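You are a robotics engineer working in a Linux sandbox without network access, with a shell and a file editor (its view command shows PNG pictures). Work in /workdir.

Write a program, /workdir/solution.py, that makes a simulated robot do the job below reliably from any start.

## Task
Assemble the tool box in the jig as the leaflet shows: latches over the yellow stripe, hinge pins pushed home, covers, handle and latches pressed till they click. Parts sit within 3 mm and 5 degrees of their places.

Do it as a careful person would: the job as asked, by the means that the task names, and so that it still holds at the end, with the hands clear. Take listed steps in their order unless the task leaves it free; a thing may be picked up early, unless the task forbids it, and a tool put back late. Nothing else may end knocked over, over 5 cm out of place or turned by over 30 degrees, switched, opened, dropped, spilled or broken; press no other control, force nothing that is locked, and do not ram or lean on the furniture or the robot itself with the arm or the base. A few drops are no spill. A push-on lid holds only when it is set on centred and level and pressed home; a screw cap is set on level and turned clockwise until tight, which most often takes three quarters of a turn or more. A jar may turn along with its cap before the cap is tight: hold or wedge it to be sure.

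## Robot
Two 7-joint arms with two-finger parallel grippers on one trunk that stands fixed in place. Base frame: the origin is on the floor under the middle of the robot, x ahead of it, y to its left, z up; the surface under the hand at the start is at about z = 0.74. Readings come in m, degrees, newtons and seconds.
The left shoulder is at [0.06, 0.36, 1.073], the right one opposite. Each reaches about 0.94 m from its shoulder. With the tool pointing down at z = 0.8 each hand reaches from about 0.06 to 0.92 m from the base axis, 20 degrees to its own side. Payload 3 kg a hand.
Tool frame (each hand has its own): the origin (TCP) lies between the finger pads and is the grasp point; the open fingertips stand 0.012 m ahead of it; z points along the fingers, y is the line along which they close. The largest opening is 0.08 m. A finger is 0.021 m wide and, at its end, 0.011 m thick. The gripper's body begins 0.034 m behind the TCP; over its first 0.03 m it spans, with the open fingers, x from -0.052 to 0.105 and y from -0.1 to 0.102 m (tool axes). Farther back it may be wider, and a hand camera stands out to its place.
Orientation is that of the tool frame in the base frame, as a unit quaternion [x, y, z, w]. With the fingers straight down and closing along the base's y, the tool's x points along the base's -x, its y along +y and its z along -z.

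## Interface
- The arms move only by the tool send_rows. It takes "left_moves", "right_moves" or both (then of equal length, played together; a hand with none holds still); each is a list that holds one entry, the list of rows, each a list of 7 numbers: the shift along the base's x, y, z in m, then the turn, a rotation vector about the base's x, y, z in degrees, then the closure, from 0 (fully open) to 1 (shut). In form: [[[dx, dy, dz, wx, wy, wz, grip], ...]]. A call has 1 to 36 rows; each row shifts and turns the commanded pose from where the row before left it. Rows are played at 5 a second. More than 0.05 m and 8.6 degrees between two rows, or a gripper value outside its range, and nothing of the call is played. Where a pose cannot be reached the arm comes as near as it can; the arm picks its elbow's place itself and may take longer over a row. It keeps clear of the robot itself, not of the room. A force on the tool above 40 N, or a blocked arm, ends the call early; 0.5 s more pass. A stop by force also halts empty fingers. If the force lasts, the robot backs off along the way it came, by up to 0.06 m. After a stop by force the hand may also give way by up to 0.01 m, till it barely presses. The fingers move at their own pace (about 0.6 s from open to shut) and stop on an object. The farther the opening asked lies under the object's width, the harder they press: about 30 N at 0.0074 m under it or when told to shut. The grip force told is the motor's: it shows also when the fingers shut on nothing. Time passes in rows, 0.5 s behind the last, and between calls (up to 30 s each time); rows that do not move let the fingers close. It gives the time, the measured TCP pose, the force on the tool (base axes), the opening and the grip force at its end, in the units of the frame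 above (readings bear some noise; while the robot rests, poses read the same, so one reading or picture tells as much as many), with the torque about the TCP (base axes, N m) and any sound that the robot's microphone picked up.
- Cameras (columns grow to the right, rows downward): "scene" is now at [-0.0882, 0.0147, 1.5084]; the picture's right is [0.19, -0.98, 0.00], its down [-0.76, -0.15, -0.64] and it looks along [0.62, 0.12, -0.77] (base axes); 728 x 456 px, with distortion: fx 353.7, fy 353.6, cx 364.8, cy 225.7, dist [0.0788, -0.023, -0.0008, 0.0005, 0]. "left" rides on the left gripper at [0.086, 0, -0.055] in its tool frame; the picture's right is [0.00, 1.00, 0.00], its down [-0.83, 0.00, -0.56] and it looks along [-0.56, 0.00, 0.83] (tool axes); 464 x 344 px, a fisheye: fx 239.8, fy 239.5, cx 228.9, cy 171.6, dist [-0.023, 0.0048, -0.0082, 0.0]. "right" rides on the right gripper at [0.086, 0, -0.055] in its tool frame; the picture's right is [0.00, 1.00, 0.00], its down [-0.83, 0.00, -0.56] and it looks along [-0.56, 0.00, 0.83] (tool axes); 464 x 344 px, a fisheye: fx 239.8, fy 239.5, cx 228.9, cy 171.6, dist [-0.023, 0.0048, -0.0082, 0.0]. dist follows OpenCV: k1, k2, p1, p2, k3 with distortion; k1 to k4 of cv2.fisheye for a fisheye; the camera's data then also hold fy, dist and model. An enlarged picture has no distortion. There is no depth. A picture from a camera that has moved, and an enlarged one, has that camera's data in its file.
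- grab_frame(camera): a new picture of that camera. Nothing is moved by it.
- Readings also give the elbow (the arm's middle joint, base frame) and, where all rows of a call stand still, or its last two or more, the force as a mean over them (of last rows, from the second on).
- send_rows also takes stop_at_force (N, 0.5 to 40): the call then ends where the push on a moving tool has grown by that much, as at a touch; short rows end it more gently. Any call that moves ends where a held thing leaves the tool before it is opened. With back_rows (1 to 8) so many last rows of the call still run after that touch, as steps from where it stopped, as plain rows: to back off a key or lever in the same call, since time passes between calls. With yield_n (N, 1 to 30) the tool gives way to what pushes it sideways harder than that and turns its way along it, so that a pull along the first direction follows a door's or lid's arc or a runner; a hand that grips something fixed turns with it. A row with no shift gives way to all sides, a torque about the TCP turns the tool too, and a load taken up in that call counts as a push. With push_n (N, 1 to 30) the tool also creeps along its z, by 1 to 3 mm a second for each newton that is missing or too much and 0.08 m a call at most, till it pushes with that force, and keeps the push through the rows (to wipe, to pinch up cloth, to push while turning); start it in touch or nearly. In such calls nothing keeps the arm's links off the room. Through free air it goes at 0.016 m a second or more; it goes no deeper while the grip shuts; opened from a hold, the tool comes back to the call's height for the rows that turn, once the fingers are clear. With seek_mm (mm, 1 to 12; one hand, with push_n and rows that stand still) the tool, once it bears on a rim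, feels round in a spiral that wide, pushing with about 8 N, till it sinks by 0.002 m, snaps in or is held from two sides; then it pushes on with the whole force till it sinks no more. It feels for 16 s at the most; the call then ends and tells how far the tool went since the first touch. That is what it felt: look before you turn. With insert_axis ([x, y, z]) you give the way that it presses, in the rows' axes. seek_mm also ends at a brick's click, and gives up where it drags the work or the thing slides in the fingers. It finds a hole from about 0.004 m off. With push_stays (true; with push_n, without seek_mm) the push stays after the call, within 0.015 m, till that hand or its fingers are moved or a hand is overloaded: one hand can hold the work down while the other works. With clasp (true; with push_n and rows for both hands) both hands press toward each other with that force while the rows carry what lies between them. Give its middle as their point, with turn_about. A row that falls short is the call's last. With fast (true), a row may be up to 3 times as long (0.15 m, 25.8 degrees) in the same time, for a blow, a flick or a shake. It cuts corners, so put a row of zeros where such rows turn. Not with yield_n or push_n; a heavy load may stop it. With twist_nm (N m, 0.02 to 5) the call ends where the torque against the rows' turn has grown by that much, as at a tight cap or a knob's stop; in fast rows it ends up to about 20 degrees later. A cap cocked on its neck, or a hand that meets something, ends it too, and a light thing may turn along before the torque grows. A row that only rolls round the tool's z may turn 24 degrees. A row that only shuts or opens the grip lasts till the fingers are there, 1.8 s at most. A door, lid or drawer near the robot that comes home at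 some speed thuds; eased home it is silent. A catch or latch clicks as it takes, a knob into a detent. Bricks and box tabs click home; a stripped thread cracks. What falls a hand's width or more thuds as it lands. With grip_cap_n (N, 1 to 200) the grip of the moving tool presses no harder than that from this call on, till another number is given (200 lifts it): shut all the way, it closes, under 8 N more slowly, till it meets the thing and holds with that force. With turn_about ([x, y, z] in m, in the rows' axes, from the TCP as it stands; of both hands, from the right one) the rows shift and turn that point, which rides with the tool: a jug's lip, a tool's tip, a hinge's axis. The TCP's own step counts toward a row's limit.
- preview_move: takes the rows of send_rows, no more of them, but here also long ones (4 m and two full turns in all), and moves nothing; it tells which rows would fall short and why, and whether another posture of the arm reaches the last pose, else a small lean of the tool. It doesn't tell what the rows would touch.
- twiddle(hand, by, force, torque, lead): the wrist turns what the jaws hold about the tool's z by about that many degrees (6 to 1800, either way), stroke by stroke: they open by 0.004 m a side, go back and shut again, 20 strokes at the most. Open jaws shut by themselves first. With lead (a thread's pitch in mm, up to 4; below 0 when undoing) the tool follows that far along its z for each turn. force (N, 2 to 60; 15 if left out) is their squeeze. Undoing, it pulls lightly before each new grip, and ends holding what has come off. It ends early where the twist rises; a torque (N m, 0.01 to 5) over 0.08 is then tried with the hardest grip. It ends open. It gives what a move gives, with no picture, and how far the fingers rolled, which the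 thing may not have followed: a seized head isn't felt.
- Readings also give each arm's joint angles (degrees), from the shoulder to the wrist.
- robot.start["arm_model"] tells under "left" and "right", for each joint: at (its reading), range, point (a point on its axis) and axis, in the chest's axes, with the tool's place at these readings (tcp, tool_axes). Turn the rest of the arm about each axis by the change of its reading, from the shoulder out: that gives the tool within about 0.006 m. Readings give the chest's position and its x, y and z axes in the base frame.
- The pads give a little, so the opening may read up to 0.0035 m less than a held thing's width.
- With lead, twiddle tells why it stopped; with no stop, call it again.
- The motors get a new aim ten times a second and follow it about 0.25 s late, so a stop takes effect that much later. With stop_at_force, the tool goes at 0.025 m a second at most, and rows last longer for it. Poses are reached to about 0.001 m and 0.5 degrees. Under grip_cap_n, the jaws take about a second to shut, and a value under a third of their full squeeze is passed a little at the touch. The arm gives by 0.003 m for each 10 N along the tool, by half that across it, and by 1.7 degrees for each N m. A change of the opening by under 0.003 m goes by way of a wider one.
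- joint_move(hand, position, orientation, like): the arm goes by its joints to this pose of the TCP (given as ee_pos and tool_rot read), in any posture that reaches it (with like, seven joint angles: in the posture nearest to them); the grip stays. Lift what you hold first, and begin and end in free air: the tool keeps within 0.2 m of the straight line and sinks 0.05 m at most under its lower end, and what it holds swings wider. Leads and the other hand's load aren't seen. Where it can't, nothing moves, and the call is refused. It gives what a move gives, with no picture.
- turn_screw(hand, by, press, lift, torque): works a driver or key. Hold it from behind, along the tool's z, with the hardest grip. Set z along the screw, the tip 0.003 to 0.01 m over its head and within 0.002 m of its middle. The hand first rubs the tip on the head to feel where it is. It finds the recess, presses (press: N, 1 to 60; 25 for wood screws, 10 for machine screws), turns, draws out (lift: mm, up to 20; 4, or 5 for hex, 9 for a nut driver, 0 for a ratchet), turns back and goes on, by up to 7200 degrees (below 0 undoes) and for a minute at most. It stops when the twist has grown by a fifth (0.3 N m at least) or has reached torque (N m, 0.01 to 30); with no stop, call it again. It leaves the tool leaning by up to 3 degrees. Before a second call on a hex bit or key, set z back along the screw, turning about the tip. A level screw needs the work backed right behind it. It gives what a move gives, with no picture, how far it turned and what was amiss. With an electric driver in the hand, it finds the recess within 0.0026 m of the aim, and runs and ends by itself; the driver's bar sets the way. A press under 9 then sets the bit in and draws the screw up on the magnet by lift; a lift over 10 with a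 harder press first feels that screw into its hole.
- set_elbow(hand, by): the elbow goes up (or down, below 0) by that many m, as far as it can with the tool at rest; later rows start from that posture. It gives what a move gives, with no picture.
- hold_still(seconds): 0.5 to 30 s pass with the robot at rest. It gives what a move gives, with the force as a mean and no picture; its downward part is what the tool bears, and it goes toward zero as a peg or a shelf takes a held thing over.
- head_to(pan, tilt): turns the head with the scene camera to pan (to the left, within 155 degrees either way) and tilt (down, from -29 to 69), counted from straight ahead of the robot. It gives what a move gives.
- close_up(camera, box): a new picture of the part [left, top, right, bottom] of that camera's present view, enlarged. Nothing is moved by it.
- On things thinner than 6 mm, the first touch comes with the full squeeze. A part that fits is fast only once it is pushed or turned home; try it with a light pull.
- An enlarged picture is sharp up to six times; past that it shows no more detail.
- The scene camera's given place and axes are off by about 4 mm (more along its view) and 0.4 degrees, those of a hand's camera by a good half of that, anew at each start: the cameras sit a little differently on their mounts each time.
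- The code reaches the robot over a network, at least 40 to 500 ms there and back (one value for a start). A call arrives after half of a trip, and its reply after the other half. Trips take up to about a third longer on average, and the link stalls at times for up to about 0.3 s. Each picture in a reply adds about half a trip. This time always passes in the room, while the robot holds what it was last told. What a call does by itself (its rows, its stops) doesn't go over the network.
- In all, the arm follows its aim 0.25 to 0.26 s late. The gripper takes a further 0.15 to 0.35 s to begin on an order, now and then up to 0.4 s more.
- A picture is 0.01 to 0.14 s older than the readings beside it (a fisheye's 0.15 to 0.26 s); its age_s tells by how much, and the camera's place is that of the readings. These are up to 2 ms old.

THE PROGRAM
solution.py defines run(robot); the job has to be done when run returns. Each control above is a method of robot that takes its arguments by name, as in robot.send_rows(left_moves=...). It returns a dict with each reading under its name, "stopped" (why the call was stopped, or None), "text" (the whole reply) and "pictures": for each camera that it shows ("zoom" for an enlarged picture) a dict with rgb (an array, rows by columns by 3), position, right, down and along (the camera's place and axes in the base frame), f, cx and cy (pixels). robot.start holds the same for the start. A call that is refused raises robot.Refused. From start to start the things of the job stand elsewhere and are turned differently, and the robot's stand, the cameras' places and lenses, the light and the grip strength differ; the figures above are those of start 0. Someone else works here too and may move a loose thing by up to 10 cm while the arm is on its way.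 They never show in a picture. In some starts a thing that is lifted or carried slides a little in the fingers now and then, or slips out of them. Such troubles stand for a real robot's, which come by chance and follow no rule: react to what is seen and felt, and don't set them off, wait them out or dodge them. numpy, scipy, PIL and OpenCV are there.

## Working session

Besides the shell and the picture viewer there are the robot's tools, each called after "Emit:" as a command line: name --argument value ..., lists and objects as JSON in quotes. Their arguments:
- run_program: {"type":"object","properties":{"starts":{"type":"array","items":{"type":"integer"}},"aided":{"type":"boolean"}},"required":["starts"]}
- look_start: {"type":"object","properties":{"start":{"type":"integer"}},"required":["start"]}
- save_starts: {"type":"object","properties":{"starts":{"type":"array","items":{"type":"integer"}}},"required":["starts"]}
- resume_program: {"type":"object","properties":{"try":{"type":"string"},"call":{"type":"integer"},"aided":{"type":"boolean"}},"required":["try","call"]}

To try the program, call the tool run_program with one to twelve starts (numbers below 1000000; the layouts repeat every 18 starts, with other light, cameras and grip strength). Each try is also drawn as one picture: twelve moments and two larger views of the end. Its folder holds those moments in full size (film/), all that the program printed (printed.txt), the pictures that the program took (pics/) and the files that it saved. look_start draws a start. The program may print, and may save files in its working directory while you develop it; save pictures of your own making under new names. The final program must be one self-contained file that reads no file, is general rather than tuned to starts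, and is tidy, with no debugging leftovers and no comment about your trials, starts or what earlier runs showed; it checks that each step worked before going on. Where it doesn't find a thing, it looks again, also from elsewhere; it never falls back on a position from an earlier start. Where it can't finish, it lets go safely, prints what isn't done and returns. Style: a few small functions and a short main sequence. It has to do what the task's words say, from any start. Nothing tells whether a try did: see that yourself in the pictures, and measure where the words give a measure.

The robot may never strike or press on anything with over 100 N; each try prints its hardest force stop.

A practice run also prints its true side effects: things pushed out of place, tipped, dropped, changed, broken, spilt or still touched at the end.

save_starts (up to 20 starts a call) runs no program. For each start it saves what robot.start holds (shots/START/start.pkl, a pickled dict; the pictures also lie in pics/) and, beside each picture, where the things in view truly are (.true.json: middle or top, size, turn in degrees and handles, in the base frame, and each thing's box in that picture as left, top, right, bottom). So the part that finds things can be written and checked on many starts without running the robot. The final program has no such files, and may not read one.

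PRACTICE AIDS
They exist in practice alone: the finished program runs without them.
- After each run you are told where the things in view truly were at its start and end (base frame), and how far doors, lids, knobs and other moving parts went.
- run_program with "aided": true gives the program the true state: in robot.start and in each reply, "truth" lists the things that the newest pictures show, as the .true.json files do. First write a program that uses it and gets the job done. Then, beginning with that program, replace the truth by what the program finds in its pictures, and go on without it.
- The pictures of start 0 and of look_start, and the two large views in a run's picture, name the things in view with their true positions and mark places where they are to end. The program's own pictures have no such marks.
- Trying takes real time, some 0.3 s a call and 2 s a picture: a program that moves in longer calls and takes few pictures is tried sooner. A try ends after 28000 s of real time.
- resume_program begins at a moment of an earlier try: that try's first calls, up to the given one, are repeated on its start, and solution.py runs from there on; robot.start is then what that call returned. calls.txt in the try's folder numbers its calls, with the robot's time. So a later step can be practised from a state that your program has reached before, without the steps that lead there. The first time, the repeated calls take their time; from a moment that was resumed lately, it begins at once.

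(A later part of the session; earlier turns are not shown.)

View /workdir/pics/m.png

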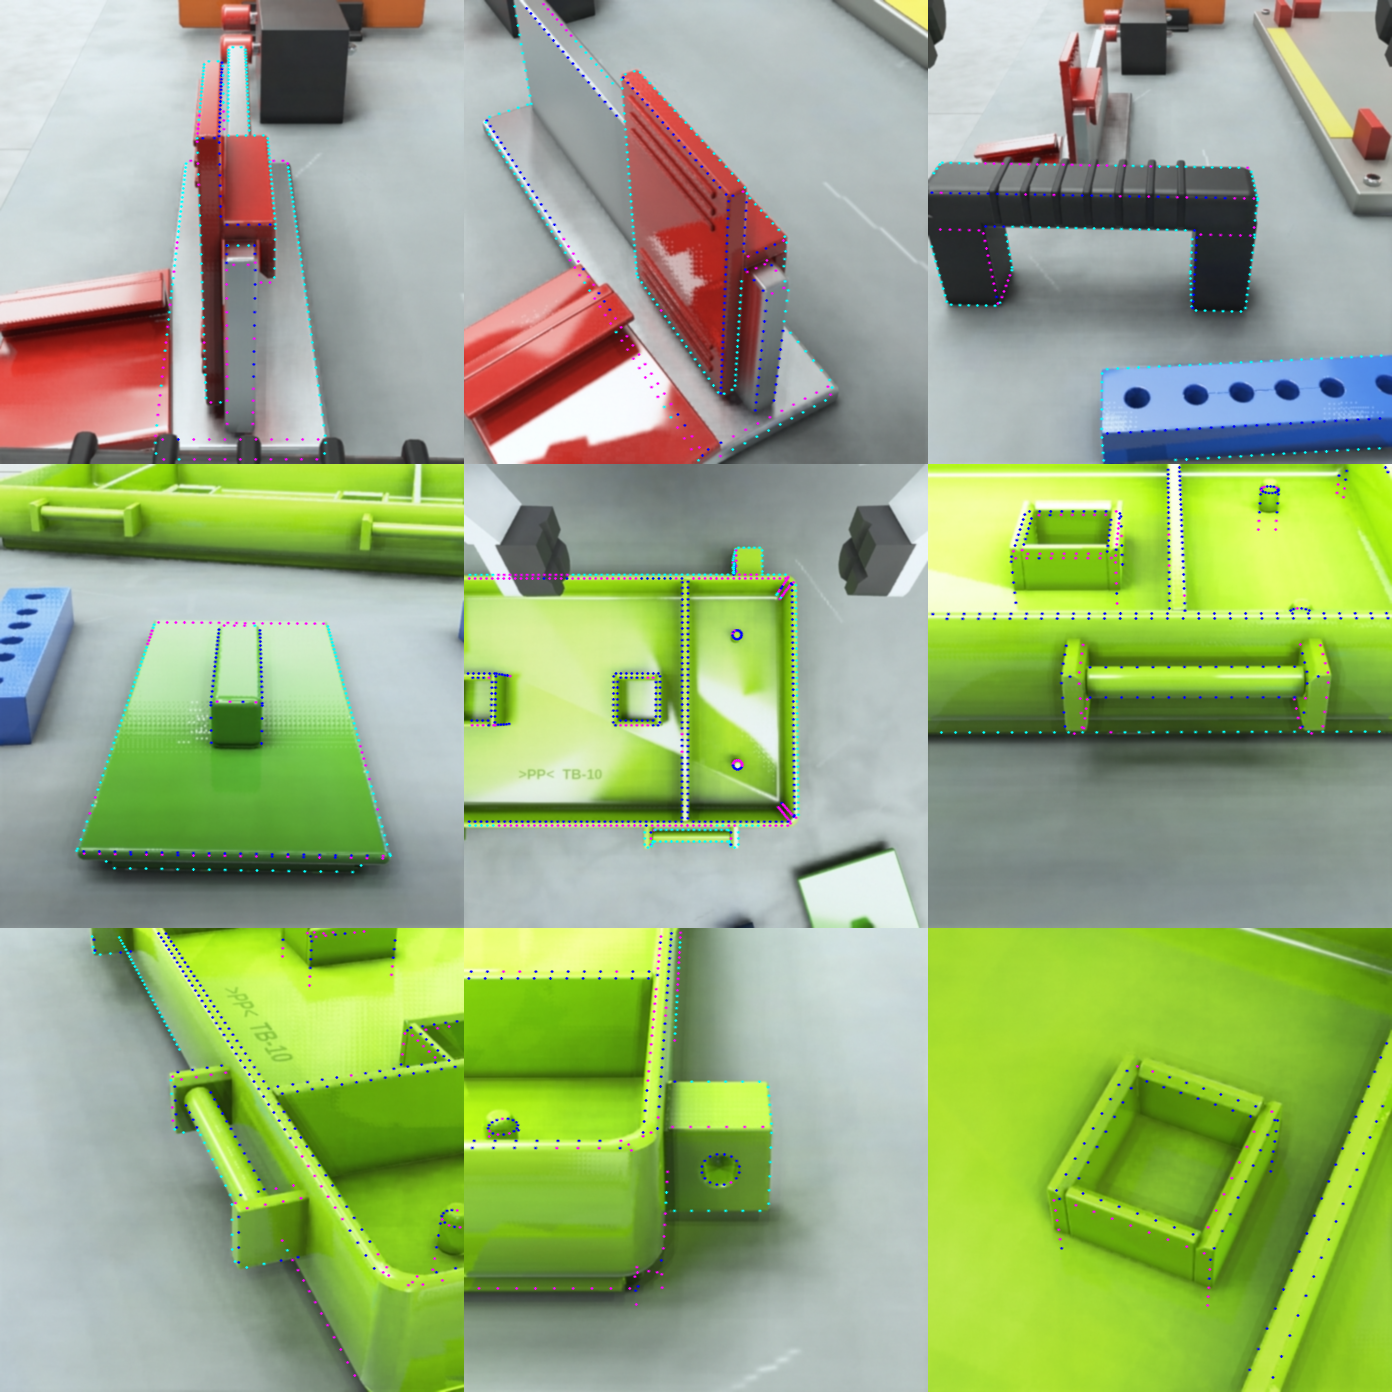

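```bash
cd /workdir; ls; ls src dev runs; cat src/a_geometry.py
```

```text
dev
pics
runs
shots
solution.py
src
start0
tr.py
dev:
ba.py
base0.py
mont.py
mount.py
pm.py
util.py

runs:
002_start0
003_start0
004_start0
005_start0
006_start0
007_start0
008_start0

src:
a_geometry.py
c_fit.py
"""Assembles the small tool box in its jig. Lengths are in mm and angles in degrees throughout.

Every part has a measured model. The head camera finds the parts by colour and outline; the hand
cameras then fit the models' edges, on the table, between the fingers and at their place in the box.
"""
from itertools import product

import cv2
import numpy as np
from scipy.spatial.transform import Rotation

# ---------------------------------------------------------------- poses (4 x 4 matrices)


def shift(x=0.0, y=0.0, z=0.0):
    pose = np.eye(4)
    pose[:3, 3] = x, y, z
    return pose


def turn(x=0.0, y=0.0, z=0.0):
    pose = np.eye(4)
    pose[:3, :3] = cv2.Rodrigues(np.radians([float(x), float(y), float(z)]))[0]
    return pose


def nudge(six):
    return shift(*six[:3]) @ turn(*six[3:])


def six_of(pose):
    return np.r_[pose[:3, 3], Rotation.from_matrix(pose[:3, :3]).as_rotvec(degrees=True)]


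def inv(pose):
    return np.linalg.inv(pose)


def place_of(pose, points):
    return np.asarray(points, float) @ pose[:3, :3].T + pose[:3, 3]


def unit(v):
    return v / (np.linalg.norm(v, axis=-1, keepdims=True) + 1e-12)


def yaw_of(pose):
    return np.degrees(np.arctan2(pose[1, 0], pose[0, 0]))


def wrap(angle):
    return (angle + 180) % 360 - 180


# ---------------------------------------------------------------- models


class Solid:
    """A convex outline in two axes, drawn out along the third from low to high."""

    def __init__(self, outline, axis, low, high, bevel=0.4, foot=None, smooth=False, marked=True):
        outline = np.array(outline, float)
        order = np.argsort([k for k in range(3) if k != axis] + [axis])
        n = len(outline)
        self.corners = np.vstack([np.c_[outline, [end] * n] for end in sorted((low, high))])[:, order]
        along = np.roll(outline, -1, 0) - outline
        out = unit(np.c_[along[:, 1], -along[:, 0]])
        out *= np.sign(np.sum(out * (outline - outline.mean(0)), 1))[:, None]
        self.normals = np.vstack([np.c_[out, [0] * n], [[0, 0, -1], [0, 0, 1]]])[:, order]
        self.offsets = (self.normals @ self.corners.T).max(1)
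        self.edges = []
        for i in range(n if marked else 0):
            j = (i + 1) % n
            self.edges += [(i, j, i, n, foot or bevel, False), (n + i, n + j, i, n + 1, bevel, False),
                           (j, n + j, i, j, 0 if smooth else bevel, smooth)]


def block(xs, ys, zs, **look):
    return Solid([(xs[0], ys[0]), (xs[1], ys[0]), (xs[1], ys[1]), (xs[0], ys[1])], 2, *zs, **look)


def rod(axis, centre, radius, low, high, **look):
    angles = np.arange(16) * np.pi / 8
    outline = np.array(centre) + radius * np.c_[np.cos(angles), np.sin(angles)]
    return Solid(outline, axis, low, high, smooth=True, **look)


def both(half):
    return -half, half


def tray(half_x, half_y, zs, wall, corner=4.0, rim=1.0, foot=3.0):
    """A floor and four walls; the rounded corners carry no edges."""
    x, y, c = half_x - corner, half_y - corner, 0.3 * corner
    solids = [block(both(half_x - wall), both(half_y - wall), (zs[0], zs[0] + wall), marked=False)]
    for s in (-1, 1):
        solids += [block(both(x), (s * half_y, s * (half_y - wall)), zs, bevel=rim, foot=foot),
                   block((s * half_x, s * (half_x - wall)), both(y), zs, bevel=rim, foot=foot)]
    for s, t in product((-1, 1), repeat=2):
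        outline = [(x - 1, half_y), (x, half_y), (half_x - c, half_y - c), (half_x, y), (half_x, y - 1)]
        solids.append(Solid(np.array(outline) * (s, t), 2, zs[0] + foot, zs[1] - rim, marked=False))
    return solids


class Model:
    """Convex solids, with points along their edges for fitting and over their faces for clearance."""

    def __init__(self, solids, colour=None, step=3.0):
        self.solids, self.colour = solids, colour
        self.corners = np.vstack([s.corners for s in solids])
        self.middle = (self.corners.min(0) + self.corners.max(0)) / 2
        self.radius = np.linalg.norm(self.corners - self.middle, axis=1).max()
        self.normals = np.vstack([s.normals for s in solids])
        self.offsets = np.concatenate([s.offsets for s in solids])
        self.firsts = np.cumsum([0] + [len(s.offsets) for s in solids[:-1]])
        marks = []
        for s in solids:
            for a, b, f, g, bevel, smooth in s.edges:
                along = s.corners[b] - s.corners[a]
                count = max(1, int(np.linalg.norm(along) / step + 0.37))
                marks += [np.r_[s.corners[a] + along * (k + 0.5) / count, unit(along), s.normals[f], s.normals[g],
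                                bevel, smooth] for k in range(count)]
        self.marks = np.array(marks).reshape(-1, 14)
        self.free = (self.gaps(self.marks[:, :3]) < 0.05).sum(1) < 2

    def gaps(self, points):
        """How far each point lies outside each solid."""
        return np.maximum.reduceat(points @ self.normals.T - self.offsets, self.firsts, axis=1)

    def crossed(self, starts, ends):
        """Which of these straight lines pass through a solid."""
        above = starts @ self.normals.T - self.offsets
        rate = (ends - starts) @ self.normals.T
        at = -above / np.where(np.abs(rate) < 1e-9, 1e-9, rate)
        enter = np.maximum.reduceat(np.where(rate <= -1e-9, at, 0.0), self.firsts, axis=1)
        leave = np.minimum.reduceat(np.where(rate > -1e-9, at, 1.0), self.firsts, axis=1)
        return (np.maximum(enter, 0) < np.minimum(leave, 1)).any(1)

    def edge_points(self, eye, chosen):
        """Where the chosen marks on the bevelled edges appear from the eye, and their outward directions."""
        point, along, first, second = (self.marks[chosen, k:k + 3] for k in (0, 3, 6, 9))
        bevel, sight = self.marks[chosen, 12:13], unit(eye - point)
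        out = unit(np.cross(along, sight))
        out *= np.where(np.sum(out * (first + second), 1) < 0, -1, 1)[:, None]
        facing = np.c_[np.sum(first * sight, 1), np.sum(second * sight, 1)] > 0
        outline = facing[:, 0] ^ facing[:, 1]
        axis = point - bevel * (first + second) / (1 + np.sum(first * second, 1))[:, None]
        return axis + bevel * np.where(outline[:, None], out, unit(first + second)), out, facing.sum(1)

    def seen_from(self, eye):
        """The marks in sight, and for each whether it is a crease (0), an inner (1) or an outer outline (2)."""
        chosen = np.flatnonzero(self.free)
        _, out, faces = self.edge_points(eye, chosen)
        keep = (faces == 1) | ((faces == 2) & (self.marks[chosen, 13] == 0))
        chosen, out, faces = chosen[keep], out[keep], faces[keep]
        beside = self.marks[chosen, :3] + 0.3 * out * (faces == 1)[:, None]
        near = beside + 0.5 * unit(eye - beside)
        keep = ~self.crossed(near, eye)
        backed = self.crossed(near + 0.7 * out, near + 0.7 * out + 3 * (near - eye))
        return chosen[keep], np.where(faces == 2, 0, np.where(backed, 1, 2))[keep]
```

```bash
cd /workdir; cat src/c_fit.py; cat dev/base0.py; cat dev/util.py; cat dev/pm.py
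```

```text
# ---------------------------------------------------------------- fitting models to pictures

HUES = {"red": (2, 14), "orange": (26, 11), "yellow": (50, 11), "lime": (78, 14), "green": (108, 16), "blue": (218, 22)}


class View:
    """An enlarged picture with its camera's pose; for a hand's camera also the tool's pose and the opening."""

    def __init__(self, picture, pose, tool=None, opening=None):
        self.pose, self.tool, self.opening = pose, tool, opening
        self.f, self.centre = picture["f"], np.array([picture["cx"], picture["cy"]])
        self.rgb = cv2.GaussianBlur(np.asarray(picture["rgb"], np.float32), (0, 0), 0.6)
        self.size = np.array(self.rgb.shape[1::-1])
        self.maps = {}

    def pixels(self, points):
        local = place_of(inv(self.pose), points)
        return self.centre + self.f * local[..., :2] / np.maximum(local[..., 2:], 1.0)

    def ground(self, pixel, z):
        """The point at height z that is seen at this pixel."""
        ray = self.pose[:3, :3] @ np.r_[(np.asarray(pixel) - self.centre) / self.f, 1]
        return self.pose[:3, 3] + ray * (z - self.pose[2, 3]) / min(ray[2], -1e-3)

    def likeness(self, colour):
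        """For each pixel, how much it looks like that colour, from 0 to 1."""
        if colour not in self.maps:
            hue, saturation, value = cv2.split(cv2.cvtColor(self.rgb / 255, cv2.COLOR_RGB2HSV))
            if colour == "dark":
                like = np.clip((0.5 - value) / 0.2, 0, 1) * np.clip((0.5 - saturation) / 0.15, 0, 1)
            else:
                middle, spread = HUES[colour]
                like = np.clip(1.5 - np.abs(wrap(hue - middle)) / spread, 0, 1)
                like *= np.clip((saturation - 0.2) / 0.25, 0, 1) * np.clip((value - 0.08) / 0.1, 0, 1)
            self.maps[colour] = like.astype(np.float32)
        return self.maps[colour]


def sample(image, pixels):
    pixels = pixels.astype(np.float32)
    return cv2.remap(image, pixels[..., 0], pixels[..., 1], cv2.INTER_LINEAR, borderMode=cv2.BORDER_REPLICATE)


class Edges:
    """A model's edges as they should appear in a view, and the picture's contrast across each of them."""

    def __init__(self, view, model, pose, others, reach):
        eye = place_of(inv(pose), view.pose[:3, 3])
        chosen, kind = model.seen_from(eye)
        local, out, _ = model.edge_points(eye, chosen)
        points = place_of(pose, local)
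        pixels = view.pixels(points)
        along = view.pixels(place_of(pose, local + model.marks[chosen, 3:6])) - pixels
        outward = view.pixels(place_of(pose, local + out)) - pixels
        keep = ((pixels > 3) & (pixels < view.size - 4)).all(1)
        keep &= np.linalg.norm(along, axis=1) > 0.25 * np.linalg.norm(outward, axis=1)
        for (other, at), side in product(others, (-1.0, 1.0)):
            back = inv(at) @ pose
            keep &= ~other.crossed(place_of(back, local + side * out + 2.5 * unit(eye - local)), place_of(back, eye))
        self.view, self.chosen, self.kind = view, chosen[keep], kind[keep]
        self.points, self.pixels, along = points[keep], pixels[keep], unit(along[keep])
        self.normals = np.c_[along[:, 1], -along[:, 0]]
        self.normals *= np.sign(np.sum(self.normals * outward[keep], 1))[:, None]
        self.weights = np.array([0.15, 0.3, 1.0])[self.kind]
        self.scale = view.f / np.linalg.norm(eye - model.middle)
        self.half = int(np.clip(reach * self.scale, 5, 90))
        self.contrast = self.read_contrast(model.colour, along) if keep.any() else np.zeros((0, 2 * self.half + 1))

    def read_contrast(self, colour, along):
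        steps = np.arange(-self.half - 3, self.half + 4)[None, :, None]
        lines = self.pixels[:, None] + steps * self.normals[:, None]
        rgb = np.mean([sample(self.view.rgb, lines + k * along[:, None]) for k in (-1.5, 0, 1.5)], 0)
        jump = np.linalg.norm(rgb[:, 4:-2] - rgb[:, 2:-4], axis=2) / np.sqrt(rgb[:, 3:-3].mean(2) / 128 + 0.1)
        contrast = jump / (jump + 30)
        if colour:
            like = sample(self.view.likeness(colour), lines)
            drop = np.clip(2 * (like[:, :-6] - like[:, 6:]), -0.5, 1)
            contrast *= np.where(self.kind[:, None] == 2, 0.45 + 0.55 * drop, 1)
        return contrast

    def slopes(self, frame):
        """How many pixels each edge moves for a unit nudge of the model in this frame."""
        moves = [frame @ nudge(0.1 * axis) @ inv(frame) for axis in np.eye(6)]
        return np.stack([self.moved(place_of(move, self.points)) / 0.1 for move in moves], 1)

    def moved(self, points):
        return np.sum((self.view.pixels(points) - self.pixels) * self.normals, 1)

    def peaks(self, blur):
        """For each edge the offset of the contrast peak nearest to it, and that peak's height."""
        c, offsets = self.contrast, np.arange(1 - self.half, self.half)
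        tops = np.where((c[:, 1:-1] >= c[:, :-2]) & (c[:, 1:-1] > c[:, 2:]), c[:, 1:-1], 0)
        best = np.argmax(tops ** 2 * np.exp(-0.5 * (offsets / blur) ** 2), 1)
        left, top, right = (c[np.arange(len(c)), best + k] for k in range(3))
        fine = np.clip(0.5 * (left - right) / np.minimum(left - 2 * top + right, -1e-6), -0.5, 0.5)
        return offsets[best] + fine, tops[np.arange(len(c)), best]

    def trust(self, blur):
        """The peaks' offsets, and their weights for a least-squares step."""
        offsets, heights = self.peaks(blur)
        return offsets, self.weights * np.clip(heights / 0.3, 0, 1) ** 2 / (1 + (2 * offsets / blur) ** 2) ** 2

    def matched(self):
        offsets, heights = self.peaks(2.0)
        return (np.abs(offsets) < max(1.3, 0.5 * self.scale)) & (heights > 0.14)


def best_nudge(edge_sets, frame, spread):
    """Searches the nudges within the spread for the one that lays the edges on most contrast."""
    rng = np.random.default_rng(0)
    slopes = [e.slopes(frame) for e in edge_sets]
    tries = rng.normal(size=(2500, 6)) * spread
    for narrow in (0.3, 0.15, 0.07, 0.03):
        score = -0.002 * np.sum((tries / spread) ** 2, 1)
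        for e, slope in zip(edge_sets, slopes):
            blur = max(0.8, 0.5 * narrow * np.median(np.linalg.norm(slope * spread, axis=1)))
            soft = cv2.dilate(e.contrast, np.ones((1, 2 * int(blur) + 1), np.uint8))
            soft = cv2.GaussianBlur(soft, (0, 1), blur)
            columns = np.clip(np.rint(slope @ tries.T).astype(int) + e.half, 0, 2 * e.half)
            score += e.weights @ np.take_along_axis(soft, columns, 1) / e.weights.sum()
        best = tries[np.argsort(-score)[:20]]
        tries = np.vstack([best, np.repeat(best, 40, 0) + rng.normal(size=(800, 6)) * spread * narrow])
    return best[0]


def fit(model, pose, views, spread, others=(), frame=None):
    """Fits a model that lies within about the spread (along and about the frame's axes) of this pose.

    Gives the pose and the share of the expected outline that the pictures show there."""
    spread = np.maximum(spread, 1e-3)
    frame = pose @ shift(*model.middle) if frame is None else frame
    total, reach = np.zeros(6), 2.5 * (spread[:3].max() + np.radians(spread[3:].max()) * model.radius)

    def edges_at(reach):
        at = frame @ nudge(total) @ inv(frame) @ pose
        found = [Edges(v, model, at, [*others, *hand_in(v)], reach) for v in views]
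        return at, [e for e in found if len(e.kind) >= 6]

    for narrow in (1.0, 0.35):
        at, edge_sets = edges_at(reach * narrow)
        if edge_sets and reach * narrow > 1.5:
            total += best_nudge(edge_sets, frame @ shift(*total[:3]), spread * narrow)
    for blur in (3.0, 2.0, 1.5, 1.5):
        at, edge_sets = edges_at(2.0)
        normal, pull = np.diag(spread ** -2.0), -total / spread ** 2
        for e in edge_sets:
            slope, (offsets, weights) = e.slopes(frame @ shift(*total[:3])), e.trust(blur * max(1, e.scale / 4))
            weights = weights / max(1, (e.scale / 3) ** 2)
            normal, pull = normal + slope.T @ (slope * weights[:, None]), pull + slope.T @ (offsets * weights)
        total += np.linalg.solve(normal, pull)
    at, edge_sets = edges_at(2.0)
    outline = np.concatenate([e.matched()[e.kind == 2] for e in edge_sets] + [np.zeros(6)])
    return at, outline.mean()
import time
import numpy as np, cv2
from scipy.spatial.transform import Rotation as Rot
DOWN = Rot.from_quat([0,1,0,0])
def down(yaw=0, pitch=0, roll=0):
    return Rot.from_euler('z',yaw,degrees=True)*Rot.from_euler('x',roll,degrees=True)*Rot.from_euler('y',pitch,degrees=True)*DOWN
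class Dev:
    def __init__(s, robot):
        s.r=robot; s.last=robot.start
        s.p={h:np.array(robot.start[h+'_ee_pos'],float) for h in('left','right')}
        s.R={h:Rot.from_quat(robot.start[h+'_tool_rot']) for h in('left','right')}
        s.g={'left':0.,'right':0.}
    def go(s,h,p=None,R=None,g=None,step=0.045,**kw):
        p=s.p[h] if p is None else np.array(p,float); R=s.R[h] if R is None else R
        if g is not None: s.g[h]=g
        d=p-s.p[h]; w=(R*s.R[h].inv()).as_rotvec(degrees=True)
        n=int(max(1,np.ceil(np.linalg.norm(d)/step),np.ceil(np.linalg.norm(w)/8.4)))
        rows=[[*(d/n),*(w/n),s.g[h]] for _ in range(n)]
        rows=[[float(x) for x in r] for r in rows]
        t=time.time()
        r=s.r.send_rows(**{h+'_moves':[rows]},**kw)
        s.p[h]=p; s.R[h]=R; s.last=r
        log(h,'to',p.round(4),'got',r[h+'_ee_pos'],'rot err',(Rot.from_quat(r[h+'_tool_rot'])*R.inv()).as_rotvec(degrees=True).round(2),r['stopped'],'real',round(time.time()-t,2),list(r.get('pictures',{})))
        return r
    def zoom(s,cam,P,half):
        """close up round point P with half width in px"""
        c=s.campose(cam); u,v=proj(c,np.array(P))
        W,H=(728,456) if cam=='scene' else (464,344)
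        hh=half*H/W
        box=[int(max(0,u-half)),int(max(0,v-hh)),int(min(W,u+half)),int(min(H,v+hh))]
        t=time.time()
        r=s.r.close_up(camera=cam,box=box)
        log('zoom',cam,box,r['text'],round(time.time()-t,2))
        return r
    def campose(s,cam):
        c=dict(s.r.start['pictures'][cam])
        if cam!='scene':
            R0=Rot.from_quat(s.r.start[cam+'_tool_rot']); p0=np.array(s.r.start[cam+'_ee_pos'])
            R1=Rot.from_quat(s.last[cam+'_tool_rot']); p1=np.array(s.last[cam+'_ee_pos'])
            D=R1*R0.inv()
            c['position']=p1+D.apply(c['position']-p0)
            for k in('right','down','along'): c[k]=D.apply(c[k])
        return c
def proj(c,P):
    d=P-c['position']; x,y,z=d@c['right'],d@c['down'],d@c['along']
    if c.get('model')=='fisheye':
        r=np.hypot(x,y)+1e-12; th=np.arctan2(r,z); k=c['dist']
        td=th*(1+k[0]*th**2+k[1]*th**4+k[2]*th**6+k[3]*th**8)
        return c['cx']+c['f']*td*x/r, c['cy']+c['fy']*td*y/r
    return c['cx']+c['f']*x/z, c['cy']+c['f']*y/z
CAM=np.array([0.086,0,-0.055]); ALONG=np.array([-0.5635,0,0.8262])
def lookpose(P,dist,az,el):
    R=down(az,-(55.7-el))
    c=np.array(P)-dist*R.apply(ALONG)
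    return c-R.apply(CAM),R
def view(d,h,P,dist,az,el,halves,via=True):
    p,R=lookpose(P,dist,az,el)
    if via and np.linalg.norm(p[:2]-d.p[h][:2])>0.02:
        z=max(p[2],d.p[h][2],0.88)
        if d.p[h][2]<z-0.005: d.go(h,[*d.p[h][:2],z])
        d.go(h,[p[0],p[1],z],R)
    d.go(h,p,R); d.last=d.r.hold_still(seconds=0.5)
    for hf in halves:
        if np.isscalar(hf): d.zoom(h,P,hf)
        else: d.zoom(h,hf[0],hf[1])
def log(*a):
    print(*a,file=open('log.txt','a'))
import json, numpy as np, cv2, glob
from scipy.spatial.transform import Rotation as Rot
np.set_printoptions(precision=2,suppress=True,linewidth=200)
def load(run,n):
    f=glob.glob(f'/workdir/runs/{run:03d}_*/pics/{n:03d}_*.png')[0]
    c=json.load(open(f[:-3]+'json'))
    for k in('position','right','down','along'): c[k]=np.array(c[k])
    c['rgb']=cv2.imread(f)[...,::-1].copy(); return c
def hit(c,u,v,z,rot=True):
    if rot: u,v=c['rgb'].shape[1]-1-u,c['rgb'].shape[0]-1-v
    d=c['along']+c['right']*(u-c['cx'])/c['f']+c['down']*(v-c['cy'])/c['f']
    return c['position']+d*(z-c['position'][2])/d[2]
def tri(obs):
    A=np.zeros((3,3));b=np.zeros(3)
    for c,u,v in obs:
        d=hit(c,u%464,v%464,0)-c['position'];d/=np.linalg.norm(d);M=np.eye(3)-np.outer(d,d);A+=M;b+=M@c['position']
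    return np.linalg.solve(A,b)
"""parametric models for measuring"""
import os; os.environ['OPENBLAS_NUM_THREADS']='1'
import sys; sys.path.insert(0,'/workdir/dev')
exec(open('/workdir/src/a_geometry.py').read()); exec(open('/workdir/src/c_fit.py').read())
from util import load
def hand_in(v): return []
class NS(dict): __getattr__=dict.__getitem__
S2=list(product((-1,1),repeat=2))
def jig(p):
    s=[]
    for a,b in S2:
        prof=lambda i:[(i,0),(i+p.t,0),(i+p.t,p.h),(i+p.cw,p.h),(i,p.h-p.ch)]
        s.append(Solid(np.array(prof(p.ix))*(a,1),1,b*p.y0,b*p.y1))
        s.append(Solid(np.array(prof(p.iy))*(b,1),0,a*p.x0,a*p.x1))
    return Model(s,'red',3)
def plate(p): return Model([block(both(p.px),both(p.py),(-12,0),bevel=0.3)],None,6)
PLATE=dict(px=154.5,py=87.5)
JIG=dict(t=10,h=18,cw=5,ch=5,ix=130.8,iy=65.8,x0=103,x1=125,y0=36,y1=58)
def body(p):
    s=tray(p.hx,p.hy,(0,p.h),p.w,rim=p.rim,foot=p.foot)
    for a in(-1,1):
        s+=[block((a*p.l0,a*p.l1),(p.ly0,p.ly1),(p.lz0,p.lz1)),block((a*p.l2,a*p.l3),(p.ly0,p.ly1),(p.lz0,p.lz1))]
        s+=[rod(0,(p.oy,p.oz),p.orr,a*(p.l0-.1),a*(p.l1+.1),bevel=0),rod(0,(p.oy,p.oz),p.orr,a*(p.l2-.1),a*(p.l3+.1),bevel=0)]
        s+=[block((a*p.c0,a*p.c1),(-p.hy,-p.cy),(p.cz0,p.cz1),bevel=0.8)]
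        for b in(-1,1):
            for k in(-1,1): s+=[block((a*p.sx+k*p.sg,a*p.sx+k*p.so),(b*(p.hy-p.w),b*p.sy),(p.w,p.sz),bevel=0.3)]
    return Model(s,'dark',4)
BODY=dict(rim=1.2,foot=3,oy=74,oz=80,orr=3.5,hx=130,hy=65,h=67,w=2.5,l0=87,l1=97,l2=115,l3=125,ly0=65.5,ly1=82.5,lz0=58,lz1=89,c0=57,c1=93,cy=74.5,cz0=48,cz1=52,sx=43,sg=2,so=4.5,sy=57,sz=46)
def lid(p):
    s=tray(p.hx,p.hy,(p.z0,p.h),p.w,rim=p.rim,foot=p.foot)
    s+=[block(both(p.lx),both(p.ly),(0,p.z0),marked=False)]
    for a in(-1,1):
        s+=[block((a*(p.px-p.pw),a*(p.px+p.pw)),both(p.hy-p.w),(p.z0+p.w,p.h),bevel=0.8)]
        s+=[block((a*p.k0,a*p.k1),(p.hy,p.ky),(p.kz0,p.kz1))]
        s+=[rod(0,(p.oy,p.oz),p.orr,a*(p.k0-.1),a*(p.k1+.1),bevel=0)]
        s+=[block((a*p.b0,a*p.b1),(-p.hy,-p.by),(p.bz0,p.bz1)),block((a*p.b2,a*p.b3),(-p.hy,-p.by),(p.bz0,p.bz1))]
        s+=[rod(0,(-p.ry,p.rz),p.rr,a*p.b1,a*p.b2,bevel=0)]
        for b in(-1,1):
            s+=[rod(2,(a*p.gx,b*p.gy),p.gr,p.z0+p.w,p.gz,bevel=0)]
            s+=[block((a*p.sx+b*p.six,a*p.sx+b*p.sox),both(p.soy),(p.z0+p.w,p.sz),bevel=0.8)]
            s+=[block((a*p.sx-p.six,a*p.sx+p.six),(b*p.siy,b*p.soy),(p.z0+p.w,p.sz),bevel=0.8)]
    return Model(s,'lime',3)
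LID=dict(rim=1.2,foot=1,oy=74,oz=17,orr=3.5,hx=130,hy=65,z0=4,h=32,w=2.5,lx=127,ly=62,px=71.7,pw=1.25,k0=97.5,k1=113,ky=82,kz0=8,kz1=28,b0=50.7,b1=54,b2=96.3,b3=99.5,by=77.5,bz0=12,bz1=28,ry=72,rz=20,rr=3,gx=100,gy=36,gr=2.8,gz=16,sx=45.5,six=10.5,sox=13.3,siy=12.5,soy=15,sz=18)
def cup(p):
    s=tray(p.hx,p.hy,(0,p.h),p.w,rim=p.rim,foot=p.foot)
    y=p.hy-p.w
    s+=[Solid([(-y,2),(y,2),(y,p.m0),(p.my,p.m1),(-p.my,p.m1),(-y,p.m0)],0,-p.mw,p.mw)]
    return Model(s,'red',3)
CUP=dict(rim=1,foot=3,hx=38,hy=30,h=51,w=2,m0=51,m1=58,my=11,mw=1.25)
def divider(p): return Model([block(both(p.hx),both(p.hy),(0,p.h))],'orange',4)
DIV=dict(hx=1.5,hy=61.5,h=56)
def holder(p): return Model([block(both(p.hx),both(p.hy),(0,p.h),bevel=0.1)],'blue',3)
HOLDER=dict(hx=11,hy=46,h=14)
def cover(p): return Model([block(both(p.hx),both(p.hy),(p.z0,p.z1),bevel=1),block(both(p.lx),both(p.ly),(0,p.z0)),block(both(p.rx),both(p.ry),(p.z1,p.h),bevel=1.2)],'green',3)
COVER=dict(hx=29.5,hy=64.5,z0=5,z1=8,lx=27,ly=62,rx=5.5,ry=26,h=21)
def handle(p): return Model([block(both(p.hx),both(p.hy),(p.z0,p.h),bevel=2.5)]+[block((a*p.l0,a*p.l1),both(p.ly),(0,p.z0),bevel=1.2) for a in(-1,1)],'dark',3)
HANDLE=dict(hx=55,hy=11,z0=32,h=46,l0=35,l1=55,ly=11)
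def latch(p): return Model([block(both(p.hx),(0,p.t),(-p.L,0),bevel=0.6),block(both(p.hx),(p.t,p.d),(-p.p1,-p.p0),bevel=0.6),block(both(p.hx),(p.f,p.d),(-p.fz,-p.p1),bevel=0.6)],'red',2)
LATCH=dict(hx=20,t=3,L=60,d=13.5,p0=17,p1=20.5,f=10.5,fz=29)
def pin(p): return Model([rod(0,(0,0),p.r,-p.L,0,bevel=1.0),rod(0,(0,0),p.s,0,p.S,bevel=1.0)],'red',2)
PIN=dict(r=5.5,L=12,s=2.5,S=40)
def pblock(p): return Model([block(both(p.hx),both(p.hy),(0,p.h))],'dark',3)
PBLOCK=dict(hx=35,hy=16,h=36)
def rail(p): return Model([block(both(p.hx),both(p.hy),(0,p.z0),bevel=.6),block(both(p.rx),(p.r0,p.r1),(p.z0,p.h),bevel=.6)],None,3)
RAIL=dict(hx=65,hy=18,z0=4,rx=62,r0=-3,r1=3,h=44)
def campose(c):
    T=np.eye(4); T[:3,:3]=Rotation.from_matrix(np.c_[c['right'],c['down'],c['along']]).as_matrix(); T[:3,3]=c['position']*1000-c.get('off',0); return T
def draw(v,items,others=()):
    im=np.clip(v.rgb,0,255).astype('u1').copy(); im=cv2.resize(im,None,fx=1,fy=1)
    for m,T in items:
        e=Edges(v,m,T,[o for o in others if o[1] is not T],2)
        if not len(e.kind): continue
        ok=e.matched()
        for p,k,o in zip(e.pixels,e.kind,ok):
            cv2.circle(im,tuple(np.rint(p*16).astype(int)),12,((0,255,255) if k==2 else (0,0,255)) if o else (255,0,255),-1,cv2.LINE_AA,4)
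    return im
def save(ims,cols,f='/workdir/pics/m.png',rot=True):
    ims=[i[::-1,::-1] if rot else i for i in ims]
    while len(ims)%cols: ims.append(ims[0]*0)
    cv2.imwrite(f,np.vstack([np.hstack(ims[i:i+cols]) for i in range(0,len(ims),cols)])[...,::-1])
```

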